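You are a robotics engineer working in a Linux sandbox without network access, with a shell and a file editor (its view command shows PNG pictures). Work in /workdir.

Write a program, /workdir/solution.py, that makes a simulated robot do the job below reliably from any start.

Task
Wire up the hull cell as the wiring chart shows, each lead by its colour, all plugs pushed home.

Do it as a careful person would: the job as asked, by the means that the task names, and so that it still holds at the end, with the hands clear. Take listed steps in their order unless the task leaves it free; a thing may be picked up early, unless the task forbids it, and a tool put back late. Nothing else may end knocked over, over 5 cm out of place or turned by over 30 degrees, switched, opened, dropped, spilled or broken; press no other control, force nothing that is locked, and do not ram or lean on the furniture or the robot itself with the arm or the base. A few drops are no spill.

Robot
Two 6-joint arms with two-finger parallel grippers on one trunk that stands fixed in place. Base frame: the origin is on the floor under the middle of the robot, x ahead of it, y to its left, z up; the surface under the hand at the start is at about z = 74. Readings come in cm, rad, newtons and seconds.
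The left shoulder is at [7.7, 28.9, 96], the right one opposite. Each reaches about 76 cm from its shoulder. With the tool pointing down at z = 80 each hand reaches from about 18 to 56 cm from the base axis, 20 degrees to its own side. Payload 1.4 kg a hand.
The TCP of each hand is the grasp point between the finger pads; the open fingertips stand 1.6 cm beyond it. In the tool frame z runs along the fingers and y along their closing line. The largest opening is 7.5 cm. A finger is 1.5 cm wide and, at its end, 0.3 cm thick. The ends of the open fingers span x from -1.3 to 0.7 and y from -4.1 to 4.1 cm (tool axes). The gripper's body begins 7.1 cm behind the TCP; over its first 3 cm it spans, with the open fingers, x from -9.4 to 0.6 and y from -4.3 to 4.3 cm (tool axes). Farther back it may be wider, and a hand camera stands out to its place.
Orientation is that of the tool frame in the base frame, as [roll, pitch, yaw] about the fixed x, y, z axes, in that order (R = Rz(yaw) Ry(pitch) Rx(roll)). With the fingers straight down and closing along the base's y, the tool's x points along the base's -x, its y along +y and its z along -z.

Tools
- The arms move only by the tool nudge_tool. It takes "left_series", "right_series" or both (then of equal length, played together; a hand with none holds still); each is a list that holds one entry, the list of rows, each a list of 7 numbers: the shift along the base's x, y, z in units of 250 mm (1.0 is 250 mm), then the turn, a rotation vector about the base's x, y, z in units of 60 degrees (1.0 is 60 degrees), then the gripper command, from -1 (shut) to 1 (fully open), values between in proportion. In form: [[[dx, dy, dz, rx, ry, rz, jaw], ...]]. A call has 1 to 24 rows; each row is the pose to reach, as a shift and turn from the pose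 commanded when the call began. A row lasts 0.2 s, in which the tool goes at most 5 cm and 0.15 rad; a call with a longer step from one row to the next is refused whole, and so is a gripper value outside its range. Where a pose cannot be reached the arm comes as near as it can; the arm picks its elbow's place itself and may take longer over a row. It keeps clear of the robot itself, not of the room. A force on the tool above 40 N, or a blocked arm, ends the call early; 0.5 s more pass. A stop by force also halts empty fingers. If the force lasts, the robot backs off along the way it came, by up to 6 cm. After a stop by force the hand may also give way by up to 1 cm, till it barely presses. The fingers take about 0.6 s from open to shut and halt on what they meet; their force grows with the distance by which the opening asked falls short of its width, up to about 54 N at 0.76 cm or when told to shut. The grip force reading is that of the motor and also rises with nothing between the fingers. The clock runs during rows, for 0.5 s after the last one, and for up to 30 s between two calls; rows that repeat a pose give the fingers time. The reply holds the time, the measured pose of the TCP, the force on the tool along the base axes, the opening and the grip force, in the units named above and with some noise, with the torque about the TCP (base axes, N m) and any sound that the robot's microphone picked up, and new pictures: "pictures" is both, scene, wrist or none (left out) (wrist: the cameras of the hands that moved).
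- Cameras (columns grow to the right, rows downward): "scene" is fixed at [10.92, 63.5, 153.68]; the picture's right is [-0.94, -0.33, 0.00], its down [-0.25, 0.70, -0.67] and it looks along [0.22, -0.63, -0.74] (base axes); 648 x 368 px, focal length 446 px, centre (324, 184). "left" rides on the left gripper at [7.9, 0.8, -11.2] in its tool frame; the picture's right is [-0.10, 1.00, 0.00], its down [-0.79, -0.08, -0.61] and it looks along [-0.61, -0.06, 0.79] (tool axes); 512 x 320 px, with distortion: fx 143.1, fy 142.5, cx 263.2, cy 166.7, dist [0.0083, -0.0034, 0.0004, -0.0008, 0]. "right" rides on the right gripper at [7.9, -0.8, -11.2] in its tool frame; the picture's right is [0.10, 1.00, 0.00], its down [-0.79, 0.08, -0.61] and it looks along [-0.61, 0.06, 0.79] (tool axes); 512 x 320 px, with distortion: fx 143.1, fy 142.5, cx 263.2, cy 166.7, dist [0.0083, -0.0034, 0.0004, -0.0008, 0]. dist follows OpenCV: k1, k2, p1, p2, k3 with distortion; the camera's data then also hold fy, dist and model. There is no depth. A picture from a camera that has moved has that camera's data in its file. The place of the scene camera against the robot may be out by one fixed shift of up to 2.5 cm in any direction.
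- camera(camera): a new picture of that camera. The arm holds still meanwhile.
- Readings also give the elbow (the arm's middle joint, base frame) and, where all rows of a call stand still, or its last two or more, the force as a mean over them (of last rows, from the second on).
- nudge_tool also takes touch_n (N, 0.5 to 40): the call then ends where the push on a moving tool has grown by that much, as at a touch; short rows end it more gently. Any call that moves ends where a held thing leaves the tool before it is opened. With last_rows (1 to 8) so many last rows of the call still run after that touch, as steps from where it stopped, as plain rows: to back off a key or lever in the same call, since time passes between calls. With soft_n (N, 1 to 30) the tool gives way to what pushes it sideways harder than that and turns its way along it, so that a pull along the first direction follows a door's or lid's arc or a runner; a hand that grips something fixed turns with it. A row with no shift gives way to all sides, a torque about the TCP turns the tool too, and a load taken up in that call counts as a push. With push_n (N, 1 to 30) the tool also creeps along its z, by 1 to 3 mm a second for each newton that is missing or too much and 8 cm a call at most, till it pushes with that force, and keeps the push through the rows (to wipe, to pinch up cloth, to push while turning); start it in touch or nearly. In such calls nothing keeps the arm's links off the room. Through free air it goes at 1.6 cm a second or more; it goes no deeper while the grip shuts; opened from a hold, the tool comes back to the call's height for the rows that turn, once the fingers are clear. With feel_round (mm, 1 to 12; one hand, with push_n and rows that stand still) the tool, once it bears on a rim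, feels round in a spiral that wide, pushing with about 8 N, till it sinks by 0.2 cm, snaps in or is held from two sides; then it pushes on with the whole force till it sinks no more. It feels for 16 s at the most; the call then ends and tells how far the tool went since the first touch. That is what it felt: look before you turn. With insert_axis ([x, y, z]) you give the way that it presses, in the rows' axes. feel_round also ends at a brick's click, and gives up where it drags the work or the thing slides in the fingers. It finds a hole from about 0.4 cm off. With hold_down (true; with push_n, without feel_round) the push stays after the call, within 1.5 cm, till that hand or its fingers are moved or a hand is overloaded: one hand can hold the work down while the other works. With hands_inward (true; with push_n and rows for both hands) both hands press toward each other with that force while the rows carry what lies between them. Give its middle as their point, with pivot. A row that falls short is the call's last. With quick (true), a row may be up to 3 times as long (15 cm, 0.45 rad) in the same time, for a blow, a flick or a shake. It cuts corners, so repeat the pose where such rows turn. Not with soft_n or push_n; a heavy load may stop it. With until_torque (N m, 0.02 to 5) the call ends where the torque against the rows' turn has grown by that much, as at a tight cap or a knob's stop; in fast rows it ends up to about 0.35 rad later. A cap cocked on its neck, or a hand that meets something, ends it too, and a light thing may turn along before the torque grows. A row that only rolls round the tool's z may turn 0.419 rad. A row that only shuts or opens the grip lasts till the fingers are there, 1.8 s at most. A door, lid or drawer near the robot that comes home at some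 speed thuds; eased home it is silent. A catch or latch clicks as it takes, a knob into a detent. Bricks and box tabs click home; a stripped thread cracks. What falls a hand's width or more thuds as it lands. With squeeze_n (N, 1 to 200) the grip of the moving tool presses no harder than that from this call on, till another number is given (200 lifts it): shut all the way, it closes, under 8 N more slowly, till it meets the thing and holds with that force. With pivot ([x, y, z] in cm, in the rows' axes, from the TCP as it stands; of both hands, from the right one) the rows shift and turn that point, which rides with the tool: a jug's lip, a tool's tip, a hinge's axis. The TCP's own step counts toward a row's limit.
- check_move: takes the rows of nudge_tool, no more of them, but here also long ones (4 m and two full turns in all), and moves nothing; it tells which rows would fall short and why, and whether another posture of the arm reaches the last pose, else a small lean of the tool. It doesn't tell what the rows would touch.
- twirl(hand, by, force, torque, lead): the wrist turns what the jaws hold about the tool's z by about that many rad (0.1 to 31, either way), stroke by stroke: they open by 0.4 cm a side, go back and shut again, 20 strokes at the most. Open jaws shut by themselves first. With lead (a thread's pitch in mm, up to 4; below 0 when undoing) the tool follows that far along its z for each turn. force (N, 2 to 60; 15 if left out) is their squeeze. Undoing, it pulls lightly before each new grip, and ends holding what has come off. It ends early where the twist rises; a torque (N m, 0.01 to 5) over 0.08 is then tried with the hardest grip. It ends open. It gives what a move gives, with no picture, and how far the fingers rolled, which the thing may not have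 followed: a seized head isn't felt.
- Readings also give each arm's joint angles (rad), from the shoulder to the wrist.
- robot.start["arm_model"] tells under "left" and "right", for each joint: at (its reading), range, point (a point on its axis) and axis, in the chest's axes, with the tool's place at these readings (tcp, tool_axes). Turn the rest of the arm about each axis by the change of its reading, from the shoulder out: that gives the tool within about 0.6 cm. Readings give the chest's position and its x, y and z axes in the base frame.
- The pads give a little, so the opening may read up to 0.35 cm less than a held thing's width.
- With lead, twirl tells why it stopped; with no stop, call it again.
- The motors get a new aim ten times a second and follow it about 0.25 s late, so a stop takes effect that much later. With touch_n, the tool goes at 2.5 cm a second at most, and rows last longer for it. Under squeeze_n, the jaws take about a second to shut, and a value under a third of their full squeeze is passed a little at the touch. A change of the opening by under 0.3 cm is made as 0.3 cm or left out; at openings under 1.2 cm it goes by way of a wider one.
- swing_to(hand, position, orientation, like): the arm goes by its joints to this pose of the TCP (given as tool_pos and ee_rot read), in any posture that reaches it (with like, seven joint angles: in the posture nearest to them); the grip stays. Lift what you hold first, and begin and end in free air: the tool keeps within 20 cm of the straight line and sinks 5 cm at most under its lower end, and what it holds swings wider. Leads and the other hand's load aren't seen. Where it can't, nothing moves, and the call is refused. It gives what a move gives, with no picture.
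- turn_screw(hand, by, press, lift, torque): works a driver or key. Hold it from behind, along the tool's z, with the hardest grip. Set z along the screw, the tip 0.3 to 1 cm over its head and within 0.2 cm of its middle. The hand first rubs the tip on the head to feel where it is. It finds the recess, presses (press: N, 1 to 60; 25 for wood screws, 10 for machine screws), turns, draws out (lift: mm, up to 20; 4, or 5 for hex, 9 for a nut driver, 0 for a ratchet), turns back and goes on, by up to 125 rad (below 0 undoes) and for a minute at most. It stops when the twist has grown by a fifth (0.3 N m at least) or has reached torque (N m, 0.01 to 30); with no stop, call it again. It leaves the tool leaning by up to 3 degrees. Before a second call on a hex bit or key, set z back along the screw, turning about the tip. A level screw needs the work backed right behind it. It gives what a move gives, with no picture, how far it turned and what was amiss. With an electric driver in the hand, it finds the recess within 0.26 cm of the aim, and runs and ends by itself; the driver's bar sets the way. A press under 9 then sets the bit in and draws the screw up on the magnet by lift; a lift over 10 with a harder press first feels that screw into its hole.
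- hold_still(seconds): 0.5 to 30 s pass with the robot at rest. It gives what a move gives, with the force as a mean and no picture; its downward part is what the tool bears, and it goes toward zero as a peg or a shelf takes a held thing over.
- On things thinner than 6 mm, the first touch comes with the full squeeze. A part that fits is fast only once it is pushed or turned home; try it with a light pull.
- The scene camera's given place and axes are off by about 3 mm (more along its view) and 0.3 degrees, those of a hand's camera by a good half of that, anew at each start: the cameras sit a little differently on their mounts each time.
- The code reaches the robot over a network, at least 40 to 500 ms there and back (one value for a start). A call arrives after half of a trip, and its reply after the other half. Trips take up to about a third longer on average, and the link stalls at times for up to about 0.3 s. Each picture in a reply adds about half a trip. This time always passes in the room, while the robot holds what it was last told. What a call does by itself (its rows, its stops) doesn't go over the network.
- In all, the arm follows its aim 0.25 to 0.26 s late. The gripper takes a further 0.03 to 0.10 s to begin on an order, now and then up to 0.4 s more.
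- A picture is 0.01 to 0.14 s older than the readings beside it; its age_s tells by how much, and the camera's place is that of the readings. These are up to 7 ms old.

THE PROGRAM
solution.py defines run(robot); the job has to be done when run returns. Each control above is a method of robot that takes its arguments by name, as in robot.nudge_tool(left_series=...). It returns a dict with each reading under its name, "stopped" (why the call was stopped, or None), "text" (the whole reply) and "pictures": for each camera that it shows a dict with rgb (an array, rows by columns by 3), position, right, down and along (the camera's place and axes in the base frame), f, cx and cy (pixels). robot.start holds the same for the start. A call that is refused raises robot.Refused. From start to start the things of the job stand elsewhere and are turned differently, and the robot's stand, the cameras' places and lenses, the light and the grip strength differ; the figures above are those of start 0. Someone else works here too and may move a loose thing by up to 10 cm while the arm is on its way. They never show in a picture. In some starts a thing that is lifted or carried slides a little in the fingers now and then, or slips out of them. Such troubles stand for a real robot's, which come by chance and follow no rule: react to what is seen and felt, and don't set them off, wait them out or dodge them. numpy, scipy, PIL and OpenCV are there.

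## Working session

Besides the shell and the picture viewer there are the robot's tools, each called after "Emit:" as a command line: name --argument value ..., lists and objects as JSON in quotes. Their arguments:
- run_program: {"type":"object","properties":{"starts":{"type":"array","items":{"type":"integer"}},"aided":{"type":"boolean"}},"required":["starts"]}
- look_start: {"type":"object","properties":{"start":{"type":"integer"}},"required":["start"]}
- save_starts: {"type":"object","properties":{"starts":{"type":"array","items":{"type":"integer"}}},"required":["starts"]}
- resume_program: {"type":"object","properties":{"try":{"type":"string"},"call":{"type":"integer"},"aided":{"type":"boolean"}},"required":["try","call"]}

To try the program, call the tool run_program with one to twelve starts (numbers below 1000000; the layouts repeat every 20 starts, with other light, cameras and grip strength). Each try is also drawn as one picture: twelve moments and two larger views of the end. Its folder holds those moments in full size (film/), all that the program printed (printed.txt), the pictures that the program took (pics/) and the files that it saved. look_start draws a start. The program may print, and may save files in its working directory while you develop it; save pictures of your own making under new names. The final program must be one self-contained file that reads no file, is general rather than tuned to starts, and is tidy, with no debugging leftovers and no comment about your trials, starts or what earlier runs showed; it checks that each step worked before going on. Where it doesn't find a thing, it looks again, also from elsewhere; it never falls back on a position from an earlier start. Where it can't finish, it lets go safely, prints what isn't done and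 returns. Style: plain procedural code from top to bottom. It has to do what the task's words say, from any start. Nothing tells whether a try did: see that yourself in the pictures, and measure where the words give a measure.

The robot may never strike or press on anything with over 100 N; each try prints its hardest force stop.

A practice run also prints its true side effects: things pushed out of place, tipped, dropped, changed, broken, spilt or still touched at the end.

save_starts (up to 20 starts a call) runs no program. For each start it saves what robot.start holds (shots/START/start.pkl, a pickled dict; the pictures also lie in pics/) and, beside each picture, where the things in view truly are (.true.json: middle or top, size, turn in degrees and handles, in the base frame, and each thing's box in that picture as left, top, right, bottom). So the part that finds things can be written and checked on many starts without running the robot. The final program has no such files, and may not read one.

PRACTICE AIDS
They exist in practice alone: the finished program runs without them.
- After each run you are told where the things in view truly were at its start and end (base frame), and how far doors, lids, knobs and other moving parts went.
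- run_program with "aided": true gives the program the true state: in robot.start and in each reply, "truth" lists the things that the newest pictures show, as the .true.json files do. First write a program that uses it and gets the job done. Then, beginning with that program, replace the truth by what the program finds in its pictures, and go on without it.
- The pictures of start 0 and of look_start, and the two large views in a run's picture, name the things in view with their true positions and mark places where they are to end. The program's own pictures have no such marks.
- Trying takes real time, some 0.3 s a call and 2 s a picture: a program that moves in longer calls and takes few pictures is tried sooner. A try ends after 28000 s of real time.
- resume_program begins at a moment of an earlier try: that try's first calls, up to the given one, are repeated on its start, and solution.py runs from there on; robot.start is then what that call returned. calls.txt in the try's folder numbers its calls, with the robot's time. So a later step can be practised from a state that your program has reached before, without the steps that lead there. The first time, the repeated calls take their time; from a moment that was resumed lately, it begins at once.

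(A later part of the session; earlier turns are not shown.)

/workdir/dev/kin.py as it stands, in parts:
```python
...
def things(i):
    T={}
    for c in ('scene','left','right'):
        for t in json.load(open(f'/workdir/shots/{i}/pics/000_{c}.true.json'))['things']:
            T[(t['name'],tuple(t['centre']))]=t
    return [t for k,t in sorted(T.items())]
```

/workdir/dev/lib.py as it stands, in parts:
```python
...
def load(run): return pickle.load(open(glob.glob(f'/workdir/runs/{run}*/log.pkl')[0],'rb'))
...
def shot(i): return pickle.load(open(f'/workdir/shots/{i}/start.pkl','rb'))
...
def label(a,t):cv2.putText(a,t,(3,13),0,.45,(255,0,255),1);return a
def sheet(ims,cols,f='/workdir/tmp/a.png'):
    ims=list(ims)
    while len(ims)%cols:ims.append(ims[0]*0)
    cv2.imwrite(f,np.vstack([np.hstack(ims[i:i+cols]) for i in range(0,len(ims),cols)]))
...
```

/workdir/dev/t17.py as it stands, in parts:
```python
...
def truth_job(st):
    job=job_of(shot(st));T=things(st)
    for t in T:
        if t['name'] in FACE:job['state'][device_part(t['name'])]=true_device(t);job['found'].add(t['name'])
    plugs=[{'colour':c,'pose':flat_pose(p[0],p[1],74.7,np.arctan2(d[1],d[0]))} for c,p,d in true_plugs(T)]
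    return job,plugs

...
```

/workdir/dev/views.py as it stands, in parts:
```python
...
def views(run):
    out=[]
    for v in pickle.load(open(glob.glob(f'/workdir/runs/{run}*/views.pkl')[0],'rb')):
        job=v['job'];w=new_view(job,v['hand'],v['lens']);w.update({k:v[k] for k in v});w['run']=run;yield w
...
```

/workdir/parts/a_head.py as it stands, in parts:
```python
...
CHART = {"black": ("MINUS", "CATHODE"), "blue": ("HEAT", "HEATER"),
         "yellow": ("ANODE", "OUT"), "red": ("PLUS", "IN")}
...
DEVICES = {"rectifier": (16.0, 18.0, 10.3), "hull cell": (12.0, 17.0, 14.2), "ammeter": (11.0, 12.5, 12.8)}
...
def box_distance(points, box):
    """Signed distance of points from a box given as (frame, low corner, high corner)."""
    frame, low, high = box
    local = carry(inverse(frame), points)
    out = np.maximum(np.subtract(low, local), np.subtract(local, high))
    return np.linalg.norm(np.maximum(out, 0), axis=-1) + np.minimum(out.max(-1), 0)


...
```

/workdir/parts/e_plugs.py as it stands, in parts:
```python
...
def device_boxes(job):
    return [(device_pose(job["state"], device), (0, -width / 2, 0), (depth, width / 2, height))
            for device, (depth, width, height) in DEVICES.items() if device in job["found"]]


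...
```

View /workdir/runs/027_start3/film.png

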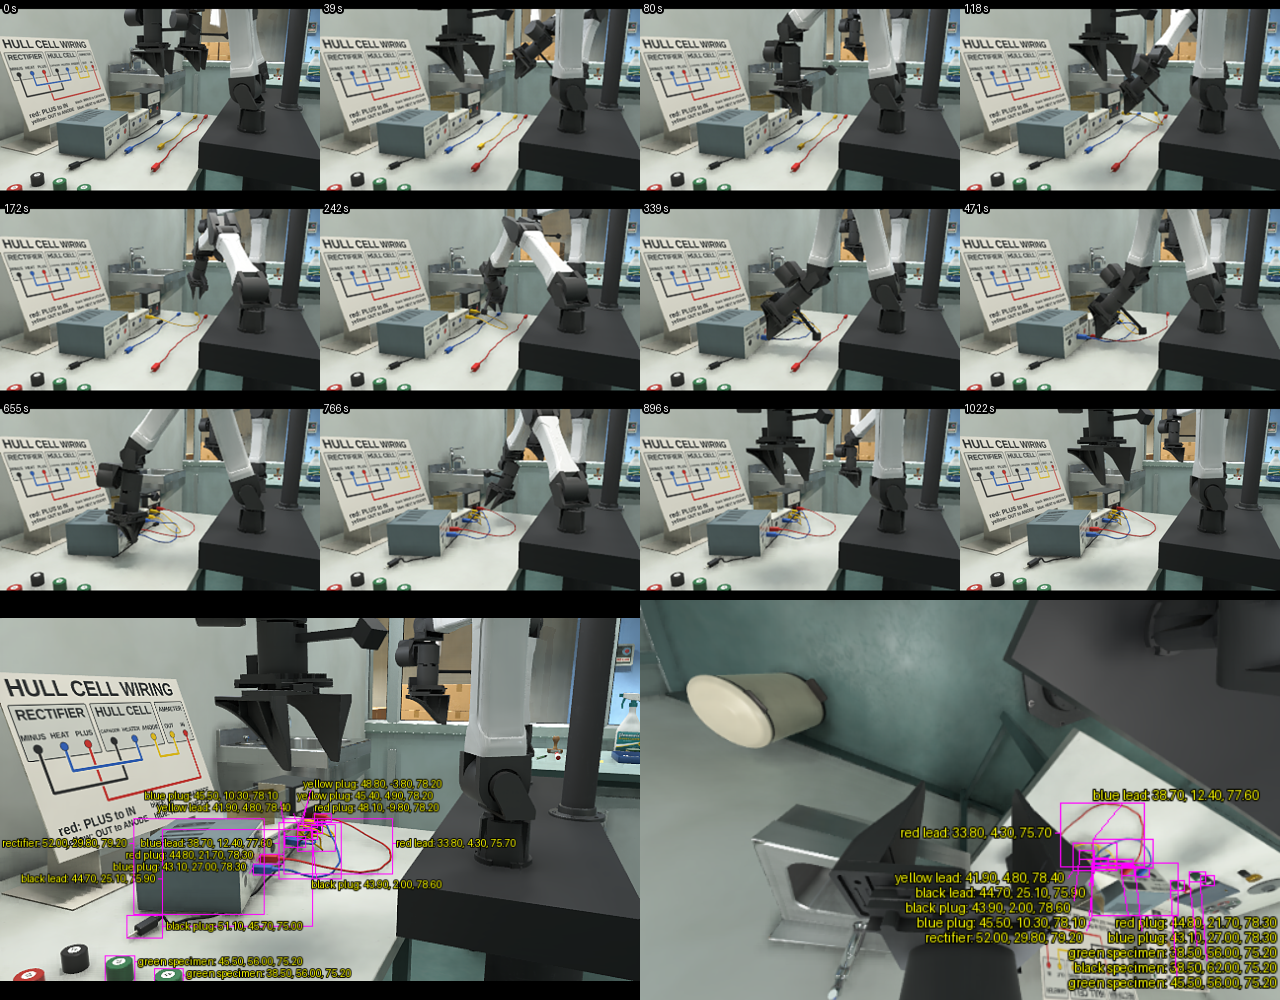

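```bash
cd /workdir/dev; cat > t22.py <<'E'
from lib import *
# t22.py RUN n1 n2 ... : whole views
V={v['n']:v for v in pickle.load(open(glob.glob(f'/workdir/runs/{sys.argv[1]}*/views.pkl')[0],'rb'))}
ims=[]
for n in map(int,sys.argv[2:]):
    v=V[min(V,key=lambda k:abs(k-n))]
    ims.append(label(np.ascontiguousarray(cv2.resize((255*(v['lens']['rgb'][::-1,::-1,::-1]/255.)**.75).astype(np.uint8),None,fx=1.4,fy=1.4,interpolation=cv2.INTER_CUBIC)),str(v['n'])))
sheet(ims,2)
print(list(V))
E
python t22.py 027_start3 8 134 279 297; python - <<'E'
from lib import *
s=shot(3);a=s['pictures']['scene']['rgb'][150:368,80:420,::-1]
cv2.imwrite('/workdir/tmp/b.png',cv2.resize(a,None,fx=3.5,fy=3.5,interpolation=cv2.INTER_CUBIC))
for t in things(3):
    if 'black' in t['name'] and 'spec' not in t['name'] or 'rect' in t['name']:print(t)
E
```

```text
[3, 5, 7, 9, 11, 13, 15, 19, 21, 23, 25, 27, 29, 31, 33, 35, 37, 39, 42, 44, 48, 51, 59, 62, 75, 79, 82, 90, 93, 106, 109, 116, 119, 134, 136, 139, 146, 149, 169, 171, 174, 182, 185, 196, 199, 208, 212, 224, 226, 229, 238, 242, 253, 255, 257, 259, 262, 264, 267, 269, 271, 273, 276, 279, 282, 295, 297, 300, 314, 317, 320, 336, 338, 340, 343, 345, 347, 349, 351, 354, 356, 359, 361, 363, 366, 368, 370, 372, 374, 376, 379, 382, 384, 387, 389, 392, 394, 397, 399, 402, 404, 407, 409, 412, 414, 416, 419, 421, 423, 425, 429, 431, 434, 438, 440, 443, 447, 449]
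{'name': 'black lead', 'centre': [47.0, 23.0, 74.3], 'corners': [[44.3, 2.1, 74.7], [49.6, 43.8, 74.6], [49.6, 43.8, 74.6], [44.3, 2.1, 74.7]], 'top_z': 74.7, 'box': [274, 156, 333, 165]}
{'name': 'black plug', 'centre': [43.9, -0.5, 74.7], 'size': [1.4, 1.4, 5.8], 'yaw': 82.0, 'tilt': 90, 'foot_top_z': [74.0, 75.4], 'box': [254, 152, 274, 159]}
{'name': 'black plug', 'centre': [50.0, 46.5, 74.8], 'size': [1.4, 1.4, 5.8], 'yaw': 82.0, 'tilt': 94, 'foot_top_z': [73.9, 75.7], 'box': [398, 173, 409, 178]}
{'name': 'rectifier', 'centre': [53.9, 31.0, 79.2], 'size': [18.0, 16.0, 10.3], 'yaw': -83.0, 'tilt': 0, 'foot_top_z': [74.0, 84.4], 'box': [328, 163, 411, 218]}
```

View /workdir/tmp/a.png

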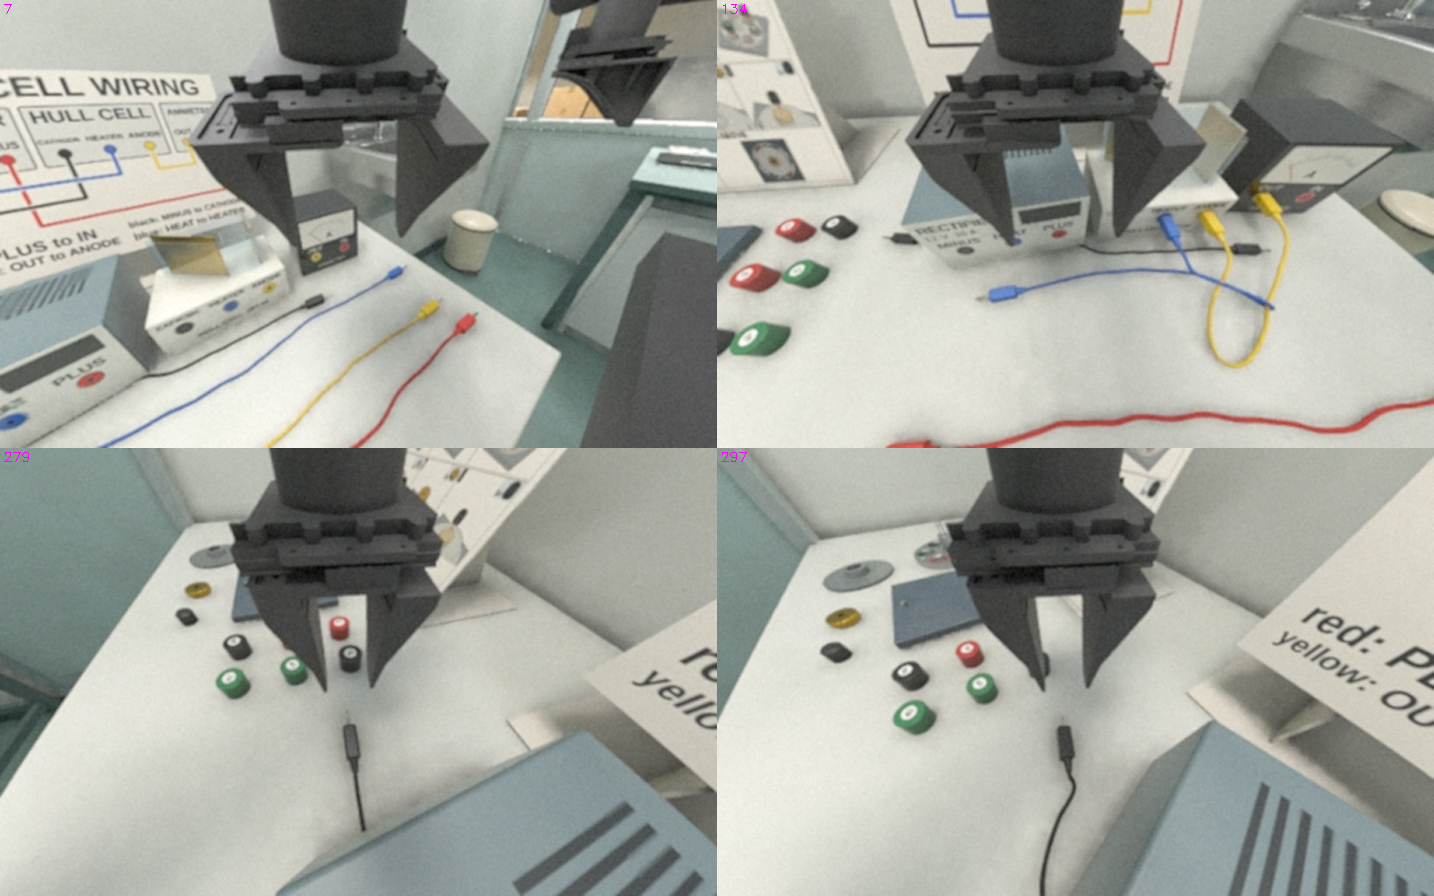

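View /workdir/tmp/b.png

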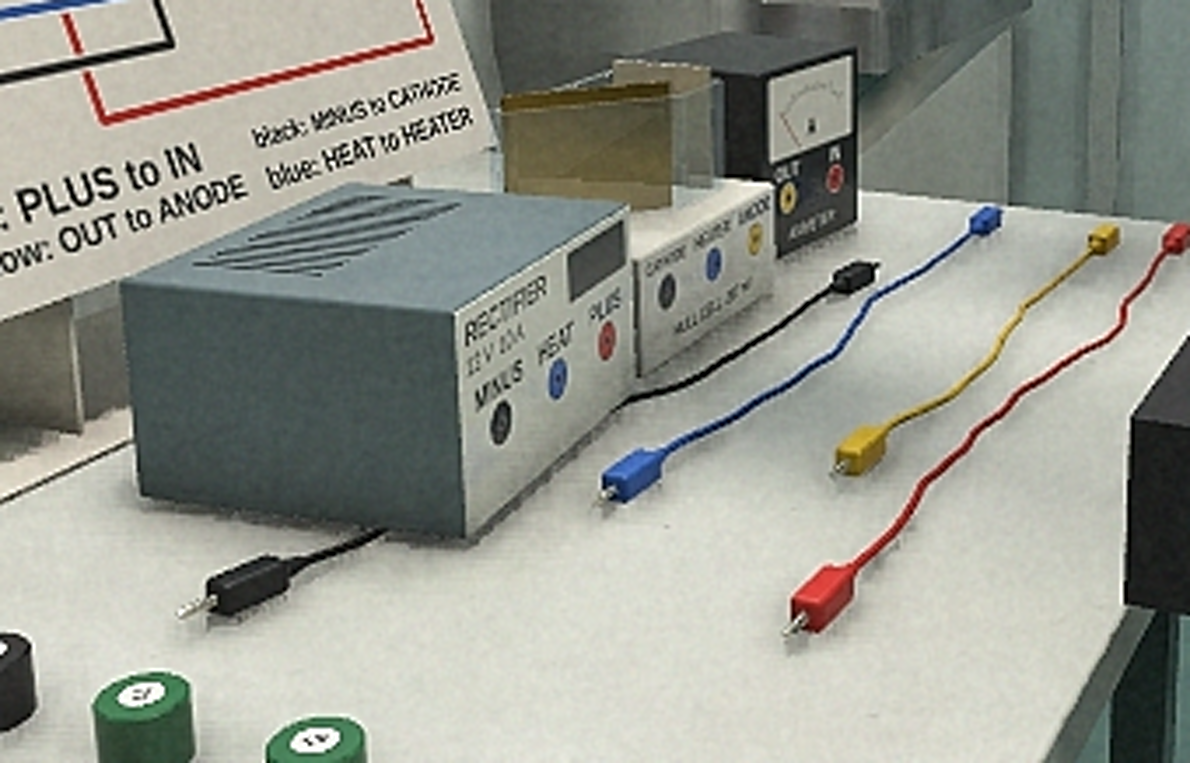

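```bash
cd /workdir/dev; cat > t23.py <<'E'
from t17 import *
for st in range(20):
    job,plugs=truth_job(st);s=''
    for c in CHART:
        P=[p['pose'][:3,3] for p in plugs if p['colour']==c]
        if len(P)<2:continue
        line=P[0]+(P[1]-P[0])*np.linspace(0,1,60)[:,None]
        for d,b in zip(DEVICES,device_boxes(job)):
            b=(b[0],np.array(b[1])-(0,0,10),b[2]);m=box_distance(line,b)
            if m.min()<2.5:s+=' %s/%s %.1f (%d)'%(c,d[:4],m.min(),(m<0.3).sum()*.8)
    print(st,s)
E
python t23.py; cd ..; for s in 10 7; do echo == $s; grep '\] \*' runs/027_start$s/notes.txt | grep -v -E 'held|lined up True True' | cut -c1-170 | head -75; done
```

```text
0  black/rect 0.4 (0)
1 
2 
3  black/rect -3.3 (18) black/hull 1.2 (0)
4 
5 
6 
7 
8 
9 
10  black/hull 0.1 (8)
11  blue/rect 2.4 (0)
12 
13  blue/amme 2.4 (0)
14 
15 
16 
17 
18 
19 
== 10
[31] * devices [ 51.72  22.31   0.12  50.11   1.18   0.18  56.42 -15.36  -0.03]
[31] * search ['black', 'blue', 'yellow', 'red'] False
[44] * STEP blue [ 42.98 -24.19] -90 left HEATER skew/tilt/lean [12, 46, 0]   clutter 0.03 cost 0.36 share 0.93 r 30
[47] * STEP blue [43.77 22.66] 91 left HEAT skew/tilt/lean [-12, 46, 0]   clutter 0.13 cost 0.90 share 0.94 r 31
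[50] * STEP blue [43.58 22.8 ] 88 left HEAT skew/tilt/lean [-12, 46, 0]   clutter 0.05 cost 0.49 share 0.95 r 21
[56] * gripped [-0.09  0.   -0.06] 1.29 59.60
[63] * lined up False True 5
[68] * entered 0 [-1.2   0.02  0.03] [-0.54  0.11  0.26]
[72] * snap 26 1.30
[75] * search ['blue', 'black'] True
[80] * STEP blue [ 42.01 -17.06] -71 left HEATER skew/tilt/lean [0, 46, 0]   clutter 0.00 cost 0.01 share 0.93 r 27
[84] * STEP blue [ 43.53 -21.04] -74 left HEATER skew/tilt/lean [0, 46, 0]   clutter 0.00 cost 0.00 share 0.96 r 22
[87] * TROUBLE the plug isn't where it was
[88] * search ['blue'] True
[99] * search ['blue'] True
[109] * search ['blue'] True
[119] * STEP black [42.9 33.6] 101 left MINUS skew/tilt/lean [-12, 46, 0]   clutter 0.00 cost 0.23 share 0.94 r 30
[122] * STEP black [42.99 33.62] 101 left MINUS skew/tilt/lean [-12, 46, 0]   clutter 0.00 cost 0.23 share 0.98 r 20
[128] * gripped [-0.18 -0.14 -0.03] 1.33 60.10
[141] * lined up False True 4
[146] * entered 0 [-0.89  0.06  0.06] [-0.23  0.19  0.32]
[152] * snap 32 1.35
[155] * search ['black', 'blue'] True
[169] * search ['black', 'blue'] True
[187] * search ['black', 'blue'] True
[205] * search ['black', 'blue'] True
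[223] * STEP yellow [29.84 19.29] 105 right ANODE skew/tilt/lean [0, 46, 0]   clutter 0.00 cost 0.00 share 0.92 r 29
[226] * STEP yellow [29.53 19.96] 107 right ANODE skew/tilt/lean [0, 46, 0]   clutter 0.03 cost 0.17 share 0.96 r 20
[233] * gripped [-0.02 -0.22 -0.29] 1.29 59.90
[256] * entered 6 [-0.98  0.1   0.  ] [-0.43  0.02  0.17]
[259] * snap 23 1.46
[262] * STEP red [32.5  37.07] 88 left PLUS skew/tilt/lean [0, 46, 0]   clutter 0.00 cost 0.00 share 0.84 r 33
[266] * STEP red [32.48 35.88] 89 left PLUS skew/tilt/lean [0, 46, 0]   clutter 0.05 cost 0.25 share 0.95 r 20
[272] * gripped [ 0.01  0.05 -0.01] 1.29 59.50
[287] * entered 2 [-1.01  0.17  0.01] [-0.62  0.28  0.25]
[296] * NO snap 38 1.28
[311] * TROUBLE the hand didn't get there
[315] * STEP red [ 31.11 -19.12] -90 right IN skew/tilt/lean [25, 46, 0]   clutter 0.02 cost 1.10 share 0.93 r 33
[318] * STEP red [ 31.04 -22.36] -77 right IN skew/tilt/lean [12, 46, 0]   clutter 0.00 cost 0.23 share 0.92 r 22
[324] * gripped [-0.12 -0.16  0.06] 1.29 60.00
[338] * entered 1 [-0.95 -0.11  0.14] [-0.39 -0.02  0.35]
[343] * snap 29 1.46
[346] * STEP yellow [ 38.17 -32.  ] -58 right OUT skew/tilt/lean [-25, 46, 0]   clutter 0.10 cost 1.48 share 0.88 r 30
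[348] * STEP yellow [ 38.21 -31.9 ] -59 right OUT skew/tilt/lean [0, 46, 0]   clutter 0.00 cost 0.00 share 0.94 r 20
[354] * gripped [-0.2  -0.16 -0.03] 1.29 59.80
[366] * entered 0 [-0.93  0.16  0.05] [-0.32  0.08  0.23]
[369] * snap 23 1.32
[372] * STEP blue [37.94 -5.86] -64 left HEATER skew/tilt/lean [0, 46, 0]   clutter 0.01 cost 0.04 share 0.89 r 21
[376] * STEP blue [37.87 -6.21] -63 left HEATER skew/tilt/lean [0, 46, 0]   clutter 0.57 cost 2.83 share 0.82 r 21
[382] * gripped [-0.4   0.33 -0.43] 1.29 60.20
[389] * lined up True False 1
[395] * entered 0 [-1.24 -0.01  0.11] [-0.41  0.34  0.27]
[404] * NO snap 38 1.82
[416] * entered 0 [-1.3   0.07  0.02] [-0.53  0.39  0.19]
[419] * snap 23 1.43
[422] * search ['red'] False
[433] * STEP black [41.83 34.7 ] -21 left CATHODE skew/tilt/lean [0, 46, 0]   clutter 0.00 cost 2.40 share 1.02 r 31
[434] * TROUBLE the hand didn't get there
[434] * STEP black [41.83 34.7 ] -21 left CATHODE skew/tilt/lean [12, 46, 0]   clutter 0.00 cost 3.63 share 1.02 r 31
[436] * STEP black [41.64 33.06] -20 left CATHODE skew/tilt/lean [12, 46, 0]   clutter 0.00 cost 1.23 share 0.76 r 22
[437] * TROUBLE the arm was stopped: stopped in row 7 (left hand): the force on the tool passed its limit at 40 N (the readings are from after the stop); the commanded po
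[437] * STEP black [41.64 33.06] -20 left CATHODE skew/tilt/lean [-12, 46, 0]   clutter 0.00 cost 2.23 share 0.76 r 22
[439] * STEP black [42.42 31.54] -13 left CATHODE skew/tilt/lean [-12, 46, 0]   clutter 0.00 cost 2.23 share 0.56 r 23
[440] * TROUBLE the arm was stopped: stopped in row 8 (left hand): the force on the tool passed its limit at 40 N (the readings are from after the stop); the commanded po
[441] * STEP black [40.98 58.62] 177 left shift skew/tilt/lean [0, 0, 0] back  clutter 0.00 cost 5.21 share 0.53 r 31
[443] * STEP black [42.42 31.54] -13 left shift skew/tilt/lean [0, 20, 0]   clutter 0.00 cost 5.43 share 0.56 r 23
[444] * TROUBLE the hand didn't get there
[444] * STEP black [44.69 19.37] -51 left CATHODE skew/tilt/lean [-12, 46, 15]   clutter 0.37 cost 6.28 share 0.51 r 30
[445] * TROUBLE the hand didn't get there
[445] * STEP black [44.69 19.37] -51 left shift skew/tilt/lean [-40, 0, 15]   clutter 0.27 cost 7.93 share 0.51 r 30
[446] * TROUBLE the hand didn't get there
[446] * STEP black [44.69 19.37] -51 left shift skew/tilt/lean [-40, -15, 15]   clutter 0.27 cost 9.31 share 0.51 r 30
[447] * TROUBLE the hand didn't get there
[447] * STEP red [36.43 19.38] -13 left PLUS skew/tilt/lean [0, 46, 0]   clutter 0.07 cost 1.84 share 0.75 r 28
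[448] * TROUBLE the hand didn't get there
== 7
[31] * devices [ 53.46  20.82   0.05  54.83  -0.52   0.04  53.82 -17.03  -0.09]
[31] * search ['black', 'blue', 'yellow', 'red'] False
[44] * STEP black [ 41.57 -25.82] -100 right CATHODE skew/tilt/lean [25, 46, 0]   clutter 0.00 cost 1.00 share 0.88 r 33
[47] * STEP black [ 41.53 -26.17] -99 right CATHODE skew/tilt/lean [25, 46, 0]   clutter 0.00 cost 1.00 share 0.98 r 20
[53] * gripped [-0.07  0.06 -0.07] 1.30 51.60
[75] * entered 5 [-1.54 -0.04  0.4 ] [-1.25 -0.17  0.48]
[84] * NO snap 38 5.23
[104] * entered 0 [-1.19  0.05  0.  ] [-0.55 -0.15  0.15]
[111] * NO snap 35 2.71
[116] * TROUBLE the plug won't go in
[124] * STEP black [ 42.03 -26.68] -76 left CATHODE skew/tilt/lean [0, 46, 15]   clutter 0.00 cost 1.50 share 0.95 r 20
[128] * STEP black [ 42.38 -26.96] -76 left CATHODE skew/tilt/lean [0, 46, 15]   clutter 0.00 cost 1.50 share 0.93 r 18
[136] * gripped [-0.03  0.32 -0.51] 1.28 52.80
[147] * entered 0 [-0.34 -0.17  0.02] [ 0.49 -0.07  0.17]
[151] * snap 26 1.85
[154] * search ['black', 'blue'] True
[163] * STEP black [50.8  17.96] 35 left MINUS skew/tilt/lean [0, 46, -15]   clutter 0.22 cost 2.62 share 0.87 r 30
[165] * STEP black [50.85 17.87] 35 left MINUS skew/tilt/lean [-12, 46, -15]   clutter 0.48 cost 4.15 share 0.81 r 21
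[171] * gripped [-0.26 -0.15 -0.29] 1.46 51.80
[192] * entered 5 [-1.7  -0.18  0.27] [-1.23 -0.34  0.45]
[201] * TROUBLE the arm was stopped: stopped in row 8 (left hand): the arm was blocked; the commanded pose is now the measured one
[208] * STEP blue [50.52 30.47] 84 left shift skew/tilt/lean [0, -15, -15]   clutter 0.04 cost 4.56 share 0.96 r 24
[210] * STEP blue [50.54 30.37] 83 left shift skew/tilt/lean [0, 20, 15] back  clutter 0.00 cost 4.50 share 0.97 r 21
[220] * gripped [-0.77 -0.19 -0.52] 1.36 51.90
[227] * STEP black [49.04 19.59] 9 left MINUS skew/tilt/lean [0, 46, 0]   clutter 0.00 cost 1.50 share 0.98 r 31
[229] * STEP black [49.16 19.56] 10 left MINUS skew/tilt/lean [0, 46, 0]   clutter 0.00 cost 1.50 share 0.98 r 20
[236] * gripped [-0.4   0.1  -0.15] 1.28 52.10
[243] * lined up False False 4
[247] * entered 0 [-1.18  0.02  0.11] [-0.52 -0.01  0.28]
[255] * TROUBLE the arm was stopped: stopped in row 2 (left hand): the force on the tool passed its limit at 40 N (the readings are from after the stop); the commanded po
[263] * STEP black [49.01 19.61] 7 left MINUS skew/tilt/lean [0, 46, 0]   clutter 0.00 cost 3.00 share 0.96 r 19
[265] * STEP black [49.04 19.61] 7 left MINUS skew/tilt/lean [0, 46, 0]   clutter 0.00 cost 3.00 share 0.99 r 20
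[272] * gripped [-0.32 -0.02 -0.11] 1.28 52.10
[283] * entered 0 [-1.02 -0.11  0.11] [-0.33 -0.03  0.3 ]
[286] * snap 23 1.30
[289] * STEP blue [42.66 30.62] 81 left HEAT skew/tilt/lean [0, 46, 0]   clutter 0.00 cost 0.00 share 0.93 r 21
[291] * STEP blue [42.63 30.47] 81 left HEAT skew/tilt/lean [0, 46, 0]   clutter 0.06 cost 0.32 share 0.91 r 20
[297] * gripped [-0.38  0.19 -0.1 ] 1.28 51.50
[308] * entered 0 [-0.96 -0.01  0.07] [-0.34  0.02  0.24]
[310] * snap 20 1.34
[313] * search ['blue'] True
[322] * STEP blue [ 49.01 -12.46] -49 right HEATER skew/tilt/lean [0, 46, 0]   clutter 0.04 cost 1.08 share 0.61 r 31
[324] * STEP blue [ 49.25 -12.94] -50 right HEATER skew/tilt/lean [0, 46, 0]   clutter 0.00 cost 0.02 share 0.92 r 19
[331] * gripped [-0.09  0.01 -0.08] 1.30 51.70
[345] * entered 1 [-0.82 -0.1   0.01] [-0.21 -0.04  0.2 ]
[348] * snap 23 1.38
[351] * STEP yellow [36.64 14.  ] 72 right ANODE skew/tilt/lean [0, 46, 0]   clutter 0.00 cost 0.00 share 0.95 r 27
[353] * STEP yellow [38.89 14.05] 71 right ANODE skew/tilt/lean [0, 46, 0]   clutter 1 cost 5.00 share 0.85 r 20
[359] * TROUBLE the arm was stopped: stopped in row 1 (right hand): the force on the tool passed its limit at 40 N (the readings are from after the stop); the commanded p
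[360] * STEP yellow [ 34.42 -24.73] -88 right OUT skew/tilt/lean [25, 46, 0]   clutter 0.15 cost 4.15 share 0.92 r 26
[363] * STEP yellow [ 34.73 -23.85] -89 right OUT skew/tilt/lean [25, 46, 0]   clutter 0.00 cost 1.00 share 0.95 r 19
[371] * gripped [-0.27 -0.01  0.02] 1.32 51.90
[390] * entered 3 [-1.47  0.1   0.37] [-1.12  0.15  0.47]
[395] * snap 29 1.78
[398] * search ['yellow'] True
[400] * STEP yellow [38.23 13.2 ] 77 right ANODE skew/tilt/lean [-12, 46, 0]   clutter 0.67 cost 6.15 share 0.54 r 33
[402] * search ['yellow'] True
[416] * search ['yellow'] True
[428] * search ['yellow'] True
[440] * STEP red [35.82 34.35] 83 left PLUS skew/tilt/lean [0, 46, 0]   clutter 0.00 cost 0.41 share 0.94 r 30
[443] * STEP red [35.92 34.66] 83 left PLUS skew/tilt/lean [12, 46, 0]   clutter 0.17 cost 1.08 share 0.94 r 21
[451] * gripped [-0.81  0.18 -0.26] 1.28 51.60
[459] * lined up True False 0
[463] * entered 0 [-0.95 -0.12  0.12] [-0.24 -0.05  0.32]
[466] * snap 23 1.41
[469] * search ['yellow', 'red'] False
[480] * time is up
[480] * plugged 6 steps 10 cpu 31 ["the plug won't go in", 'the arm was stopped: stopped', 'the arm was stopped: stopped', 'the arm was stopped: stopped']
```

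View /workdir/runs/027_start10/film.png

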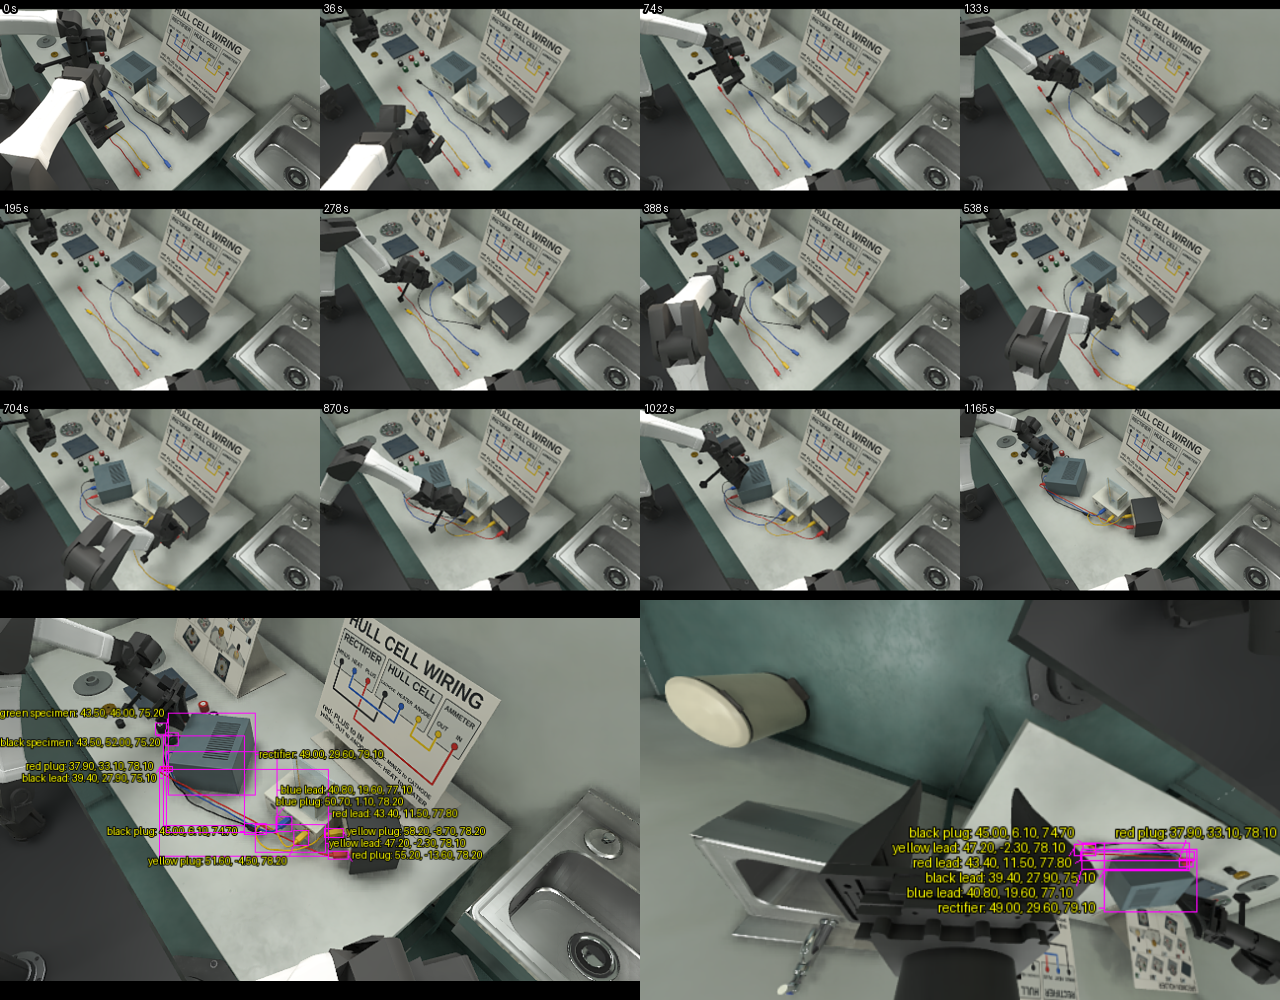

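```bash
cd /workdir; cat > dev/n.sh <<'E'
#!/bin/bash
# n.sh RUN from to
awk -v a=$2 -v b=$3 '{n=substr($1,2)+0; if(n>=a&&n<=b)print}' /workdir/runs/$1*/notes.txt | grep -v -E "absorb|\] plug |\] search|\] mark|${4:-\] lag}" | sed -E 's/ +/ /g; s/ t [0-9.]+//; s/stopped in row/STOP/' | cut -c1-${5:-125}
E
chmod +x dev/n.sh; dev/n.sh 027_start10 278 311
```

```text
[278] l 15 [47.25, 13.7, 79.46] F [-0.7, 0.4, 0.0] gap 1.29 60.00 
[278] settle left [ 0.2 -0.12 0.24] [-0.12 -1.88 -4.39 1.63 0.42 0.83]
[279] * held [0.82 0.41 0.49] [0.01 0. 0.06] [0.13 0.15 0.37]
[279] * lined up True True 3
[280] l 15 [47.65, 13.6, 81.61] F [2.5, -1.6, 0.1] gap 1.29 60.00 
[280] settle left [0.04 0.13 0.14] [ 0.19 -4.64 -4.29 3.21 1.54 -0.79]
[281] l 14 [48.82, 14.0, 81.82] F [-3.1, 0.3, -0.5] gap 1.29 59.90 
[282] l 14 [48.84, 14.05, 81.8] F [-3.8, 1.2, 1.5] gap 1.29 59.40 
[283] l 10 [49.15, 14.31, 82.02] F [-6.6, -0.9, -1.7] gap 1.29 59.60 
[283] rub [0. 0.] [-0.02 -0.03] [-1.26 0.04 0.01] [-0.93 0.24 0.21]
[284] l 14 [48.9, 13.83, 81.8] F [-0.5, -0.5, 0.9] gap 1.29 60.40 
[285] l 10 [49.18, 14.37, 82.03] F [-9.0, -0.2, -0.8] gap 1.29 59.90 
[285] rub [-0.15 -0.05] [-0.13 -0.06] [-1.11 0.1 0. ] [-0.9 0.32 0.21]
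[286] l 14 [48.99, 13.88, 81.78] F [-2.1, 0.4, -0.4] gap 1.29 59.80 
[287] l 10 [49.47, 14.42, 82.1] F [-3.2, -2.0, -1.2] gap 1.29 59.40 
[287] rub [-0.2 0. ] [-0.31 -0.06] [-1.01 0.17 0.01] [-0.62 0.28 0.25]
[287] * entered 2 [-1.01 0.17 0.01] [-0.62 0.28 0.25]
[288] l 8 [49.54, 14.55, 81.96] F [-9.0, -2.7, 1.1] gap 1.29 60.00 
[288] push 13 [-0.56 0.34 0.09]
[289] l 8 [49.55, 14.63, 81.81] F [-11.0, -1.5, 6.0] gap 1.29 59.50 
[289] push 17 [-0.56 0.41 -0.09]
[290] l 8 [49.58, 14.71, 81.75] F [-12.2, -3.1, 7.6] gap 1.29 59.70 
[290] push 20 [-0.53 0.5 -0.15]
[291] l 8 [49.6, 14.76, 81.64] F [-16.4, -4.2, 11.6] gap 1.29 60.20 
[291] push 23 [-0.49 0.56 -0.26]
[292] l 8 [49.68, 14.86, 81.71] F [-17.2, -5.1, 9.6] gap 1.29 60.00 
[292] push 26 [-0.42 0.63 -0.19]
[293] l 8 [49.8, 14.96, 81.75] F [-19.4, -3.7, 11.5] gap 1.29 59.60 
[293] push 29 [-0.31 0.68 -0.19]
[294] l 8 [49.94, 15.05, 81.81] F [-22.6, -3.3, 10.8] gap 1.29 59.90 
[294] push 32 [-0.18 0.75 -0.14]
[295] l 8 [50.02, 15.16, 81.87] F [-24.8, -5.6, 10.0] gap 1.29 59.80 
[295] push 35 [-0.09 0.85 -0.08]
[296] l 8 [50.15, 15.25, 81.95] F [-26.1, -5.5, 10.8] gap 1.29 60.00 
[296] push 38 [ 0.03 0.91 -0.03]
[296] * NO snap 38 1.28
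[297] l 10 [49.61, 14.37, 81.85] F [0.1, -0.5, -1.0] gap 1.29 59.80 
[298] l 8 [49.34, 13.78, 81.71] F [6.7, 1.5, -0.5] gap 1.29 60.20 
[299] l 8 [49.2, 13.52, 81.61] F [8.0, 2.9, -0.7] gap 1.29 59.50 
[300] l 8 [49.09, 13.35, 81.54] F [9.1, 3.3, -1.4] gap 1.29 59.50 
[301] l 8 [48.95, 13.28, 81.42] F [11.4, 2.2, -1.2] gap 1.29 59.90 
[302] l 5 [45.91, 13.56, 82.17] F [22.4, 1.2, -15.3] gap 1.33 59.90 
[303] l 3 [43.57, 13.48, 82.69] F [15.7, 1.8, -19.1] gap 1.33 60.20 
[304] l 3 [43.27, 13.5, 81.67] F [-6.8, 3.0, 12.1] gap 1.33 59.70 
[305] * held [0.75 0.54 0.48] [-0.01 0.01 -0.02] [0.38 0.05 0.35]
[306] l 3 [43.29, 13.75, 81.38] F [-14.0, 4.2, 19.6] gap 1.33 59.90 
[307] * held [0.74 0.48 0.65] [-0.01 -0.01 -0.03] [ 0.49 -2.42 -0.02]
[308] l 4 [42.49, 16.26, 83.01] F [14.5, -5.5, -19.6] gap 1.33 59.70 
[309] l 3 [42.2, 16.39, 81.17] F [-20.0, 3.6, 29.1] gap 1.33 59.70 
[310] * held [0.79 0.37 0.61] [-0.01 0. 0.32] [-0.57 -8.08 0.19]
[311] l 5 [42.89, 13.33, 81.4] F [0.0, 10.9, -5.0] gap 1.36 60.50 
[311] * TROUBLE the hand didn't get there
```

```bash
cd /workdir; dev/n.sh 027_start7 55 116
```

```text
[55] r 16 [44.74, 5.39, 82.36] F [-3.5, -6.1, 1.9] gap 1.30 52.00 
[56] r 3 [45.1, 5.07, 79.05] F [-2.3, -1.4, 3.9] gap 1.30 52.30 
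[57] * held [0.23 0.14 0.09] [-0.01 0. -0.08] [ 0.62 -3.77 -1.55]
[58] r 4 [48.91, 4.89, 77.54] F [-5.1, -4.9, 1.5] gap 1.30 51.80 
[59] r 15 [48.79, 5.19, 77.6] F [-0.9, 0.1, -0.6] gap 1.30 51.50 
[59] settle right [0.05 0.11 0.2 ] [-0.49 -1.25 -3.3 1.4 0.17 -1.93]
[60] * held [0.27 0.26 0.15] [ 0.01 -0. -0. ] [-0.11 -2.76 -0.35]
[60] * lined up True True 8
[61] r 15 [49.3, 5.11, 80.2] F [-0.3, -0.1, 0.9] gap 1.30 51.90 
[61] settle right [ 0.07 -0.16 -0.25] [-0.99 1.03 -1.86 -1.44 -1.1 -0.99]
[62] r 15 [49.24, 4.99, 79.91] F [-1.4, -1.2, -0.2] gap 1.30 51.60 
[62] settle right [ 0.14 -0.03 0.04] [-0.45 0.92 -1.62 -4.11 -0.3 0.89]
[63] r 14 [49.96, 4.91, 79.37] F [-5.4, -4.7, -0.1] gap 1.30 51.50 
[64] r 14 [49.91, 4.84, 80.02] F [-0.4, 0.7, -1.2] gap 1.30 52.10 
[65] r 10 [50.14, 4.62, 80.12] F [-1.7, 6.4, 0.1] gap 1.30 51.90 
[65] rub [0. 0.] [0.03 0.41] [-1.89 -0.17 -0.02] [-1.69 -0.37 0.09]
[66] r 14 [49.9, 4.95, 80.13] F [-0.3, 0.0, 0.4] gap 1.30 51.50 
[67] r 11 [50.18, 4.69, 80.25] F [-4.0, 4.0, -0.3] gap 1.30 52.10 
[67] rub [0.1 0. ] [0.19 0.42] [-1.7 -0.31 0.12] [-1.65 -0.27 0.21]
[68] r 14 [49.88, 5.27, 79.84] F [1.9, 2.8, -0.2] gap 1.30 52.00 
[69] r 10 [50.17, 4.99, 79.97] F [-4.5, 3.1, -0.9] gap 1.30 52.10 
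[69] rub [0.1 0. ] [0.44 0.35] [-1.72 0.03 -0.19] [-1.65 0.01 -0.08]
[70] r 14 [49.87, 5.34, 80.19] F [-4.1, -4.2, -0.4] gap 1.30 51.90 
[71] r 10 [50.14, 5.04, 80.33] F [-5.7, 3.1, -0.2] gap 1.30 52.60 
[71] rub [0.1 0.1] [0.48 0.53] [-1.72 0.09 0.17] [-1.67 0.07 0.29]
[72] r 14 [49.86, 5.49, 79.98] F [-4.6, -4.1, -0.6] gap 1.30 52.30 
[73] r 10 [50.16, 5.24, 80.13] F [-7.0, 0.9, -1.3] gap 1.30 52.40 
[73] rub [ 0.2 -0.05] [0.54 0.39] [-1.73 0.24 -0.05] [-1.66 0.28 0.06]
[74] r 14 [50.16, 5.09, 80.42] F [0.3, 1.1, -0.6] gap 1.30 52.40 
[75] r 10 [50.57, 4.81, 80.51] F [-4.8, 1.9, -0.9] gap 1.30 51.60 
[75] rub [-0.1 0.25] [0.33 0.57] [-1.54 -0.04 0.4 ] [-1.25 -0.17 0.48]
[75] * entered 5 [-1.54 -0.04 0.4 ] [-1.25 -0.17 0.48]
[76] r 8 [50.66, 4.71, 80.39] F [-10.3, -2.3, 2.5] gap 1.30 51.80 
[76] push 13 [-1.15 -0.24 0.35]
[77] r 8 [50.78, 4.62, 80.3] F [-14.4, -1.6, 6.2] gap 1.30 51.90 
[77] push 17 [-1.04 -0.34 0.25]
[78] r 8 [50.9, 4.6, 80.27] F [-12.4, 3.0, 8.6] gap 1.30 51.70 
[78] push 20 [-0.94 -0.37 0.19]
[79] r 8 [51.25, 4.53, 79.62] F [-13.4, 4.5, 8.6] gap 1.28 51.70 
[79] push 23 [-0.61 -0.48 -0.47]
[80] r 8 [51.45, 4.48, 79.66] F [-17.1, 2.8, 7.7] gap 1.28 51.60 
[80] push 26 [-0.42 -0.51 -0.47]
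[81] r 8 [51.59, 4.41, 79.71] F [-17.8, 3.5, 10.3] gap 1.28 52.20 
[81] push 29 [-0.29 -0.58 -0.45]
[82] r 8 [51.7, 4.36, 79.71] F [-21.0, 3.6, 9.6] gap 1.28 51.90 
[82] push 32 [-0.19 -0.64 -0.47]
[83] r 8 [51.95, 4.34, 79.75] F [-24.5, 1.4, 6.9] gap 1.28 51.90 
[83] push 35 [ 0.05 -0.66 -0.45]
[84] r 8 [55.22, 3.65, 79.8] F [-15.5, 1.0, -0.7] gap 1.30 52.00 
[84] push 38 [ 3.34 -1.61 -0.18]
[84] * NO snap 38 5.23
[85] r 10 [55.0, 4.1, 79.81] F [-4.1, -2.7, -1.6] gap 1.30 52.50 
[86] r 8 [54.74, 4.45, 79.72] F [4.6, 0.8, 0.3] gap 1.30 52.40 
[87] r 8 [54.64, 4.56, 79.61] F [3.1, -2.1, 1.5] gap 1.30 52.50 
[88] r 8 [54.47, 4.56, 79.51] F [5.3, -1.5, 0.6] gap 1.30 52.00 
[89] r 8 [54.28, 4.61, 79.44] F [12.3, 1.8, 2.3] gap 1.30 51.80 
[90] r 8 [45.39, 5.14, 79.77] F [4.8, 4.6, -1.9] gap 1.30 52.60 
[91] r 2 [45.27, 5.35, 79.64] F [3.2, 4.0, -0.3] gap 1.30 52.10 
[92] * held [0.3 0.31 0.18] [ 0.05 -0. 0.21] [ 0.18 5.42 -0.22]
[93] r 3 [47.39, 3.06, 82.67] F [3.1, 4.6, -1.6] gap 1.30 51.90 
[94] r 4 [47.22, 3.29, 77.89] F [-0.1, 0.4, 1.9] gap 1.30 52.10 
[95] * held [0.41 0.14 0.2 ] [ 0.03 -0. -0. ] [-0.15 -0.95 0.11]
[96] r 4 [51.58, 3.22, 77.5] F [-6.3, -4.3, 1.4] gap 1.30 52.60 
[97] r 15 [51.47, 3.47, 77.36] F [1.2, 1.4, -0.3] gap 1.30 52.30 
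[97] settle right [0.06 0.19 0.21] [ 1.06 -0.39 -2.87 -2.94 2.57 -0.91]
[98] * held [0.38 0.08 0.17] [ 0.04 -0. -0.01] [-0.05 -0.1 0.07]
[98] * lined up True True 7
[99] r 15 [51.82, 3.43, 79.22] F [-2.9, -2.9, -0.6] gap 1.30 52.20 
[99] settle right [0.25 0.06 0.46] [ 0.46 -3.11 -8.29 1.1 2.23 -0.03]
[100] r 15 [52.08, 3.63, 79.93] F [-1.7, -1.1, -0.8] gap 1.30 52.40 
[100] settle right [-0.01 -0.17 -0.24] [ 0.22 -1.76 -5.19 -1.97 2.51 1.53]
[101] r 15 [52.08, 3.62, 79.77] F [1.9, 1.1, -0.7] gap 1.30 51.50 
[101] settle right [ 0.02 -0.15 -0.07] [ 0.25 -1.61 -4.35 -1.02 2.88 0.49]
[102] r 14 [53.3, 3.52, 79.72] F [0.4, 2.1, -0.2] gap 1.30 51.70 
[103] r 14 [53.34, 3.5, 79.72] F [-1.0, -0.1, 0.1] gap 1.30 52.30 
[104] r 11 [53.99, 3.35, 79.88] F [-7.6, -2.1, -2.5] gap 1.30 51.40 
[104] rub [0. 0.] [-0.04 -0.01] [-1.19 0.05 0. ] [-0.55 -0.15 0.15]
[104] * entered 0 [-1.19 0.05 0. ] [-0.55 -0.15 0.15]
[105] r 8 [54.13, 3.28, 79.82] F [-11.0, 0.5, 2.7] gap 1.30 52.30 
[105] push 13 [-0.41 -0.18 0.05]
[106] r 8 [54.17, 3.17, 79.74] F [-14.8, -1.1, 6.1] gap 1.30 51.30 
[106] push 17 [-0.39 -0.29 -0.07]
[107] r 8 [54.23, 3.12, 79.63] F [-16.0, 1.1, 8.6] gap 1.30 51.80 
[107] push 20 [-0.35 -0.33 -0.19]
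[108] r 8 [54.27, 3.07, 79.54] F [-15.6, 2.1, 11.3] gap 1.30 52.60 
[108] push 23 [-0.3 -0.42 -0.29]
[109] r 8 [54.51, 3.02, 79.48] F [-15.9, 2.1, 10.0] gap 1.30 51.90 
[109] push 26 [-0.07 -0.48 -0.38]
[110] r 8 [55.13, 3.03, 79.48] F [-20.9, -0.7, 8.5] gap 1.30 52.20 
[110] push 29 [ 0.53 -0.51 -0.4 ]
[111] r 8 [56.12, 2.93, 79.54] F [-20.3, 0.1, 6.4] gap 1.30 52.10 
[111] push 32 [ 1.52 -0.68 -0.3 ]
[111] * NO snap 35 2.71
[112] r 10 [55.55, 3.65, 79.55] F [2.1, 2.0, -0.4] gap 1.30 52.00 
[113] r 8 [55.25, 4.02, 79.44] F [5.9, 2.5, 0.4] gap 1.30 52.10 
[114] r 8 [55.12, 4.16, 79.4] F [8.4, -0.1, 1.6] gap 1.30 52.00 
[115] r 8 [54.9, 4.2, 79.29] F [8.5, -0.3, 1.0] gap 1.30 52.10 
[116] r 8 [54.61, 4.18, 79.18] F [9.8, 0.3, 0.9] gap 1.30 51.80 
[116] * TROUBLE the plug won't go in
```

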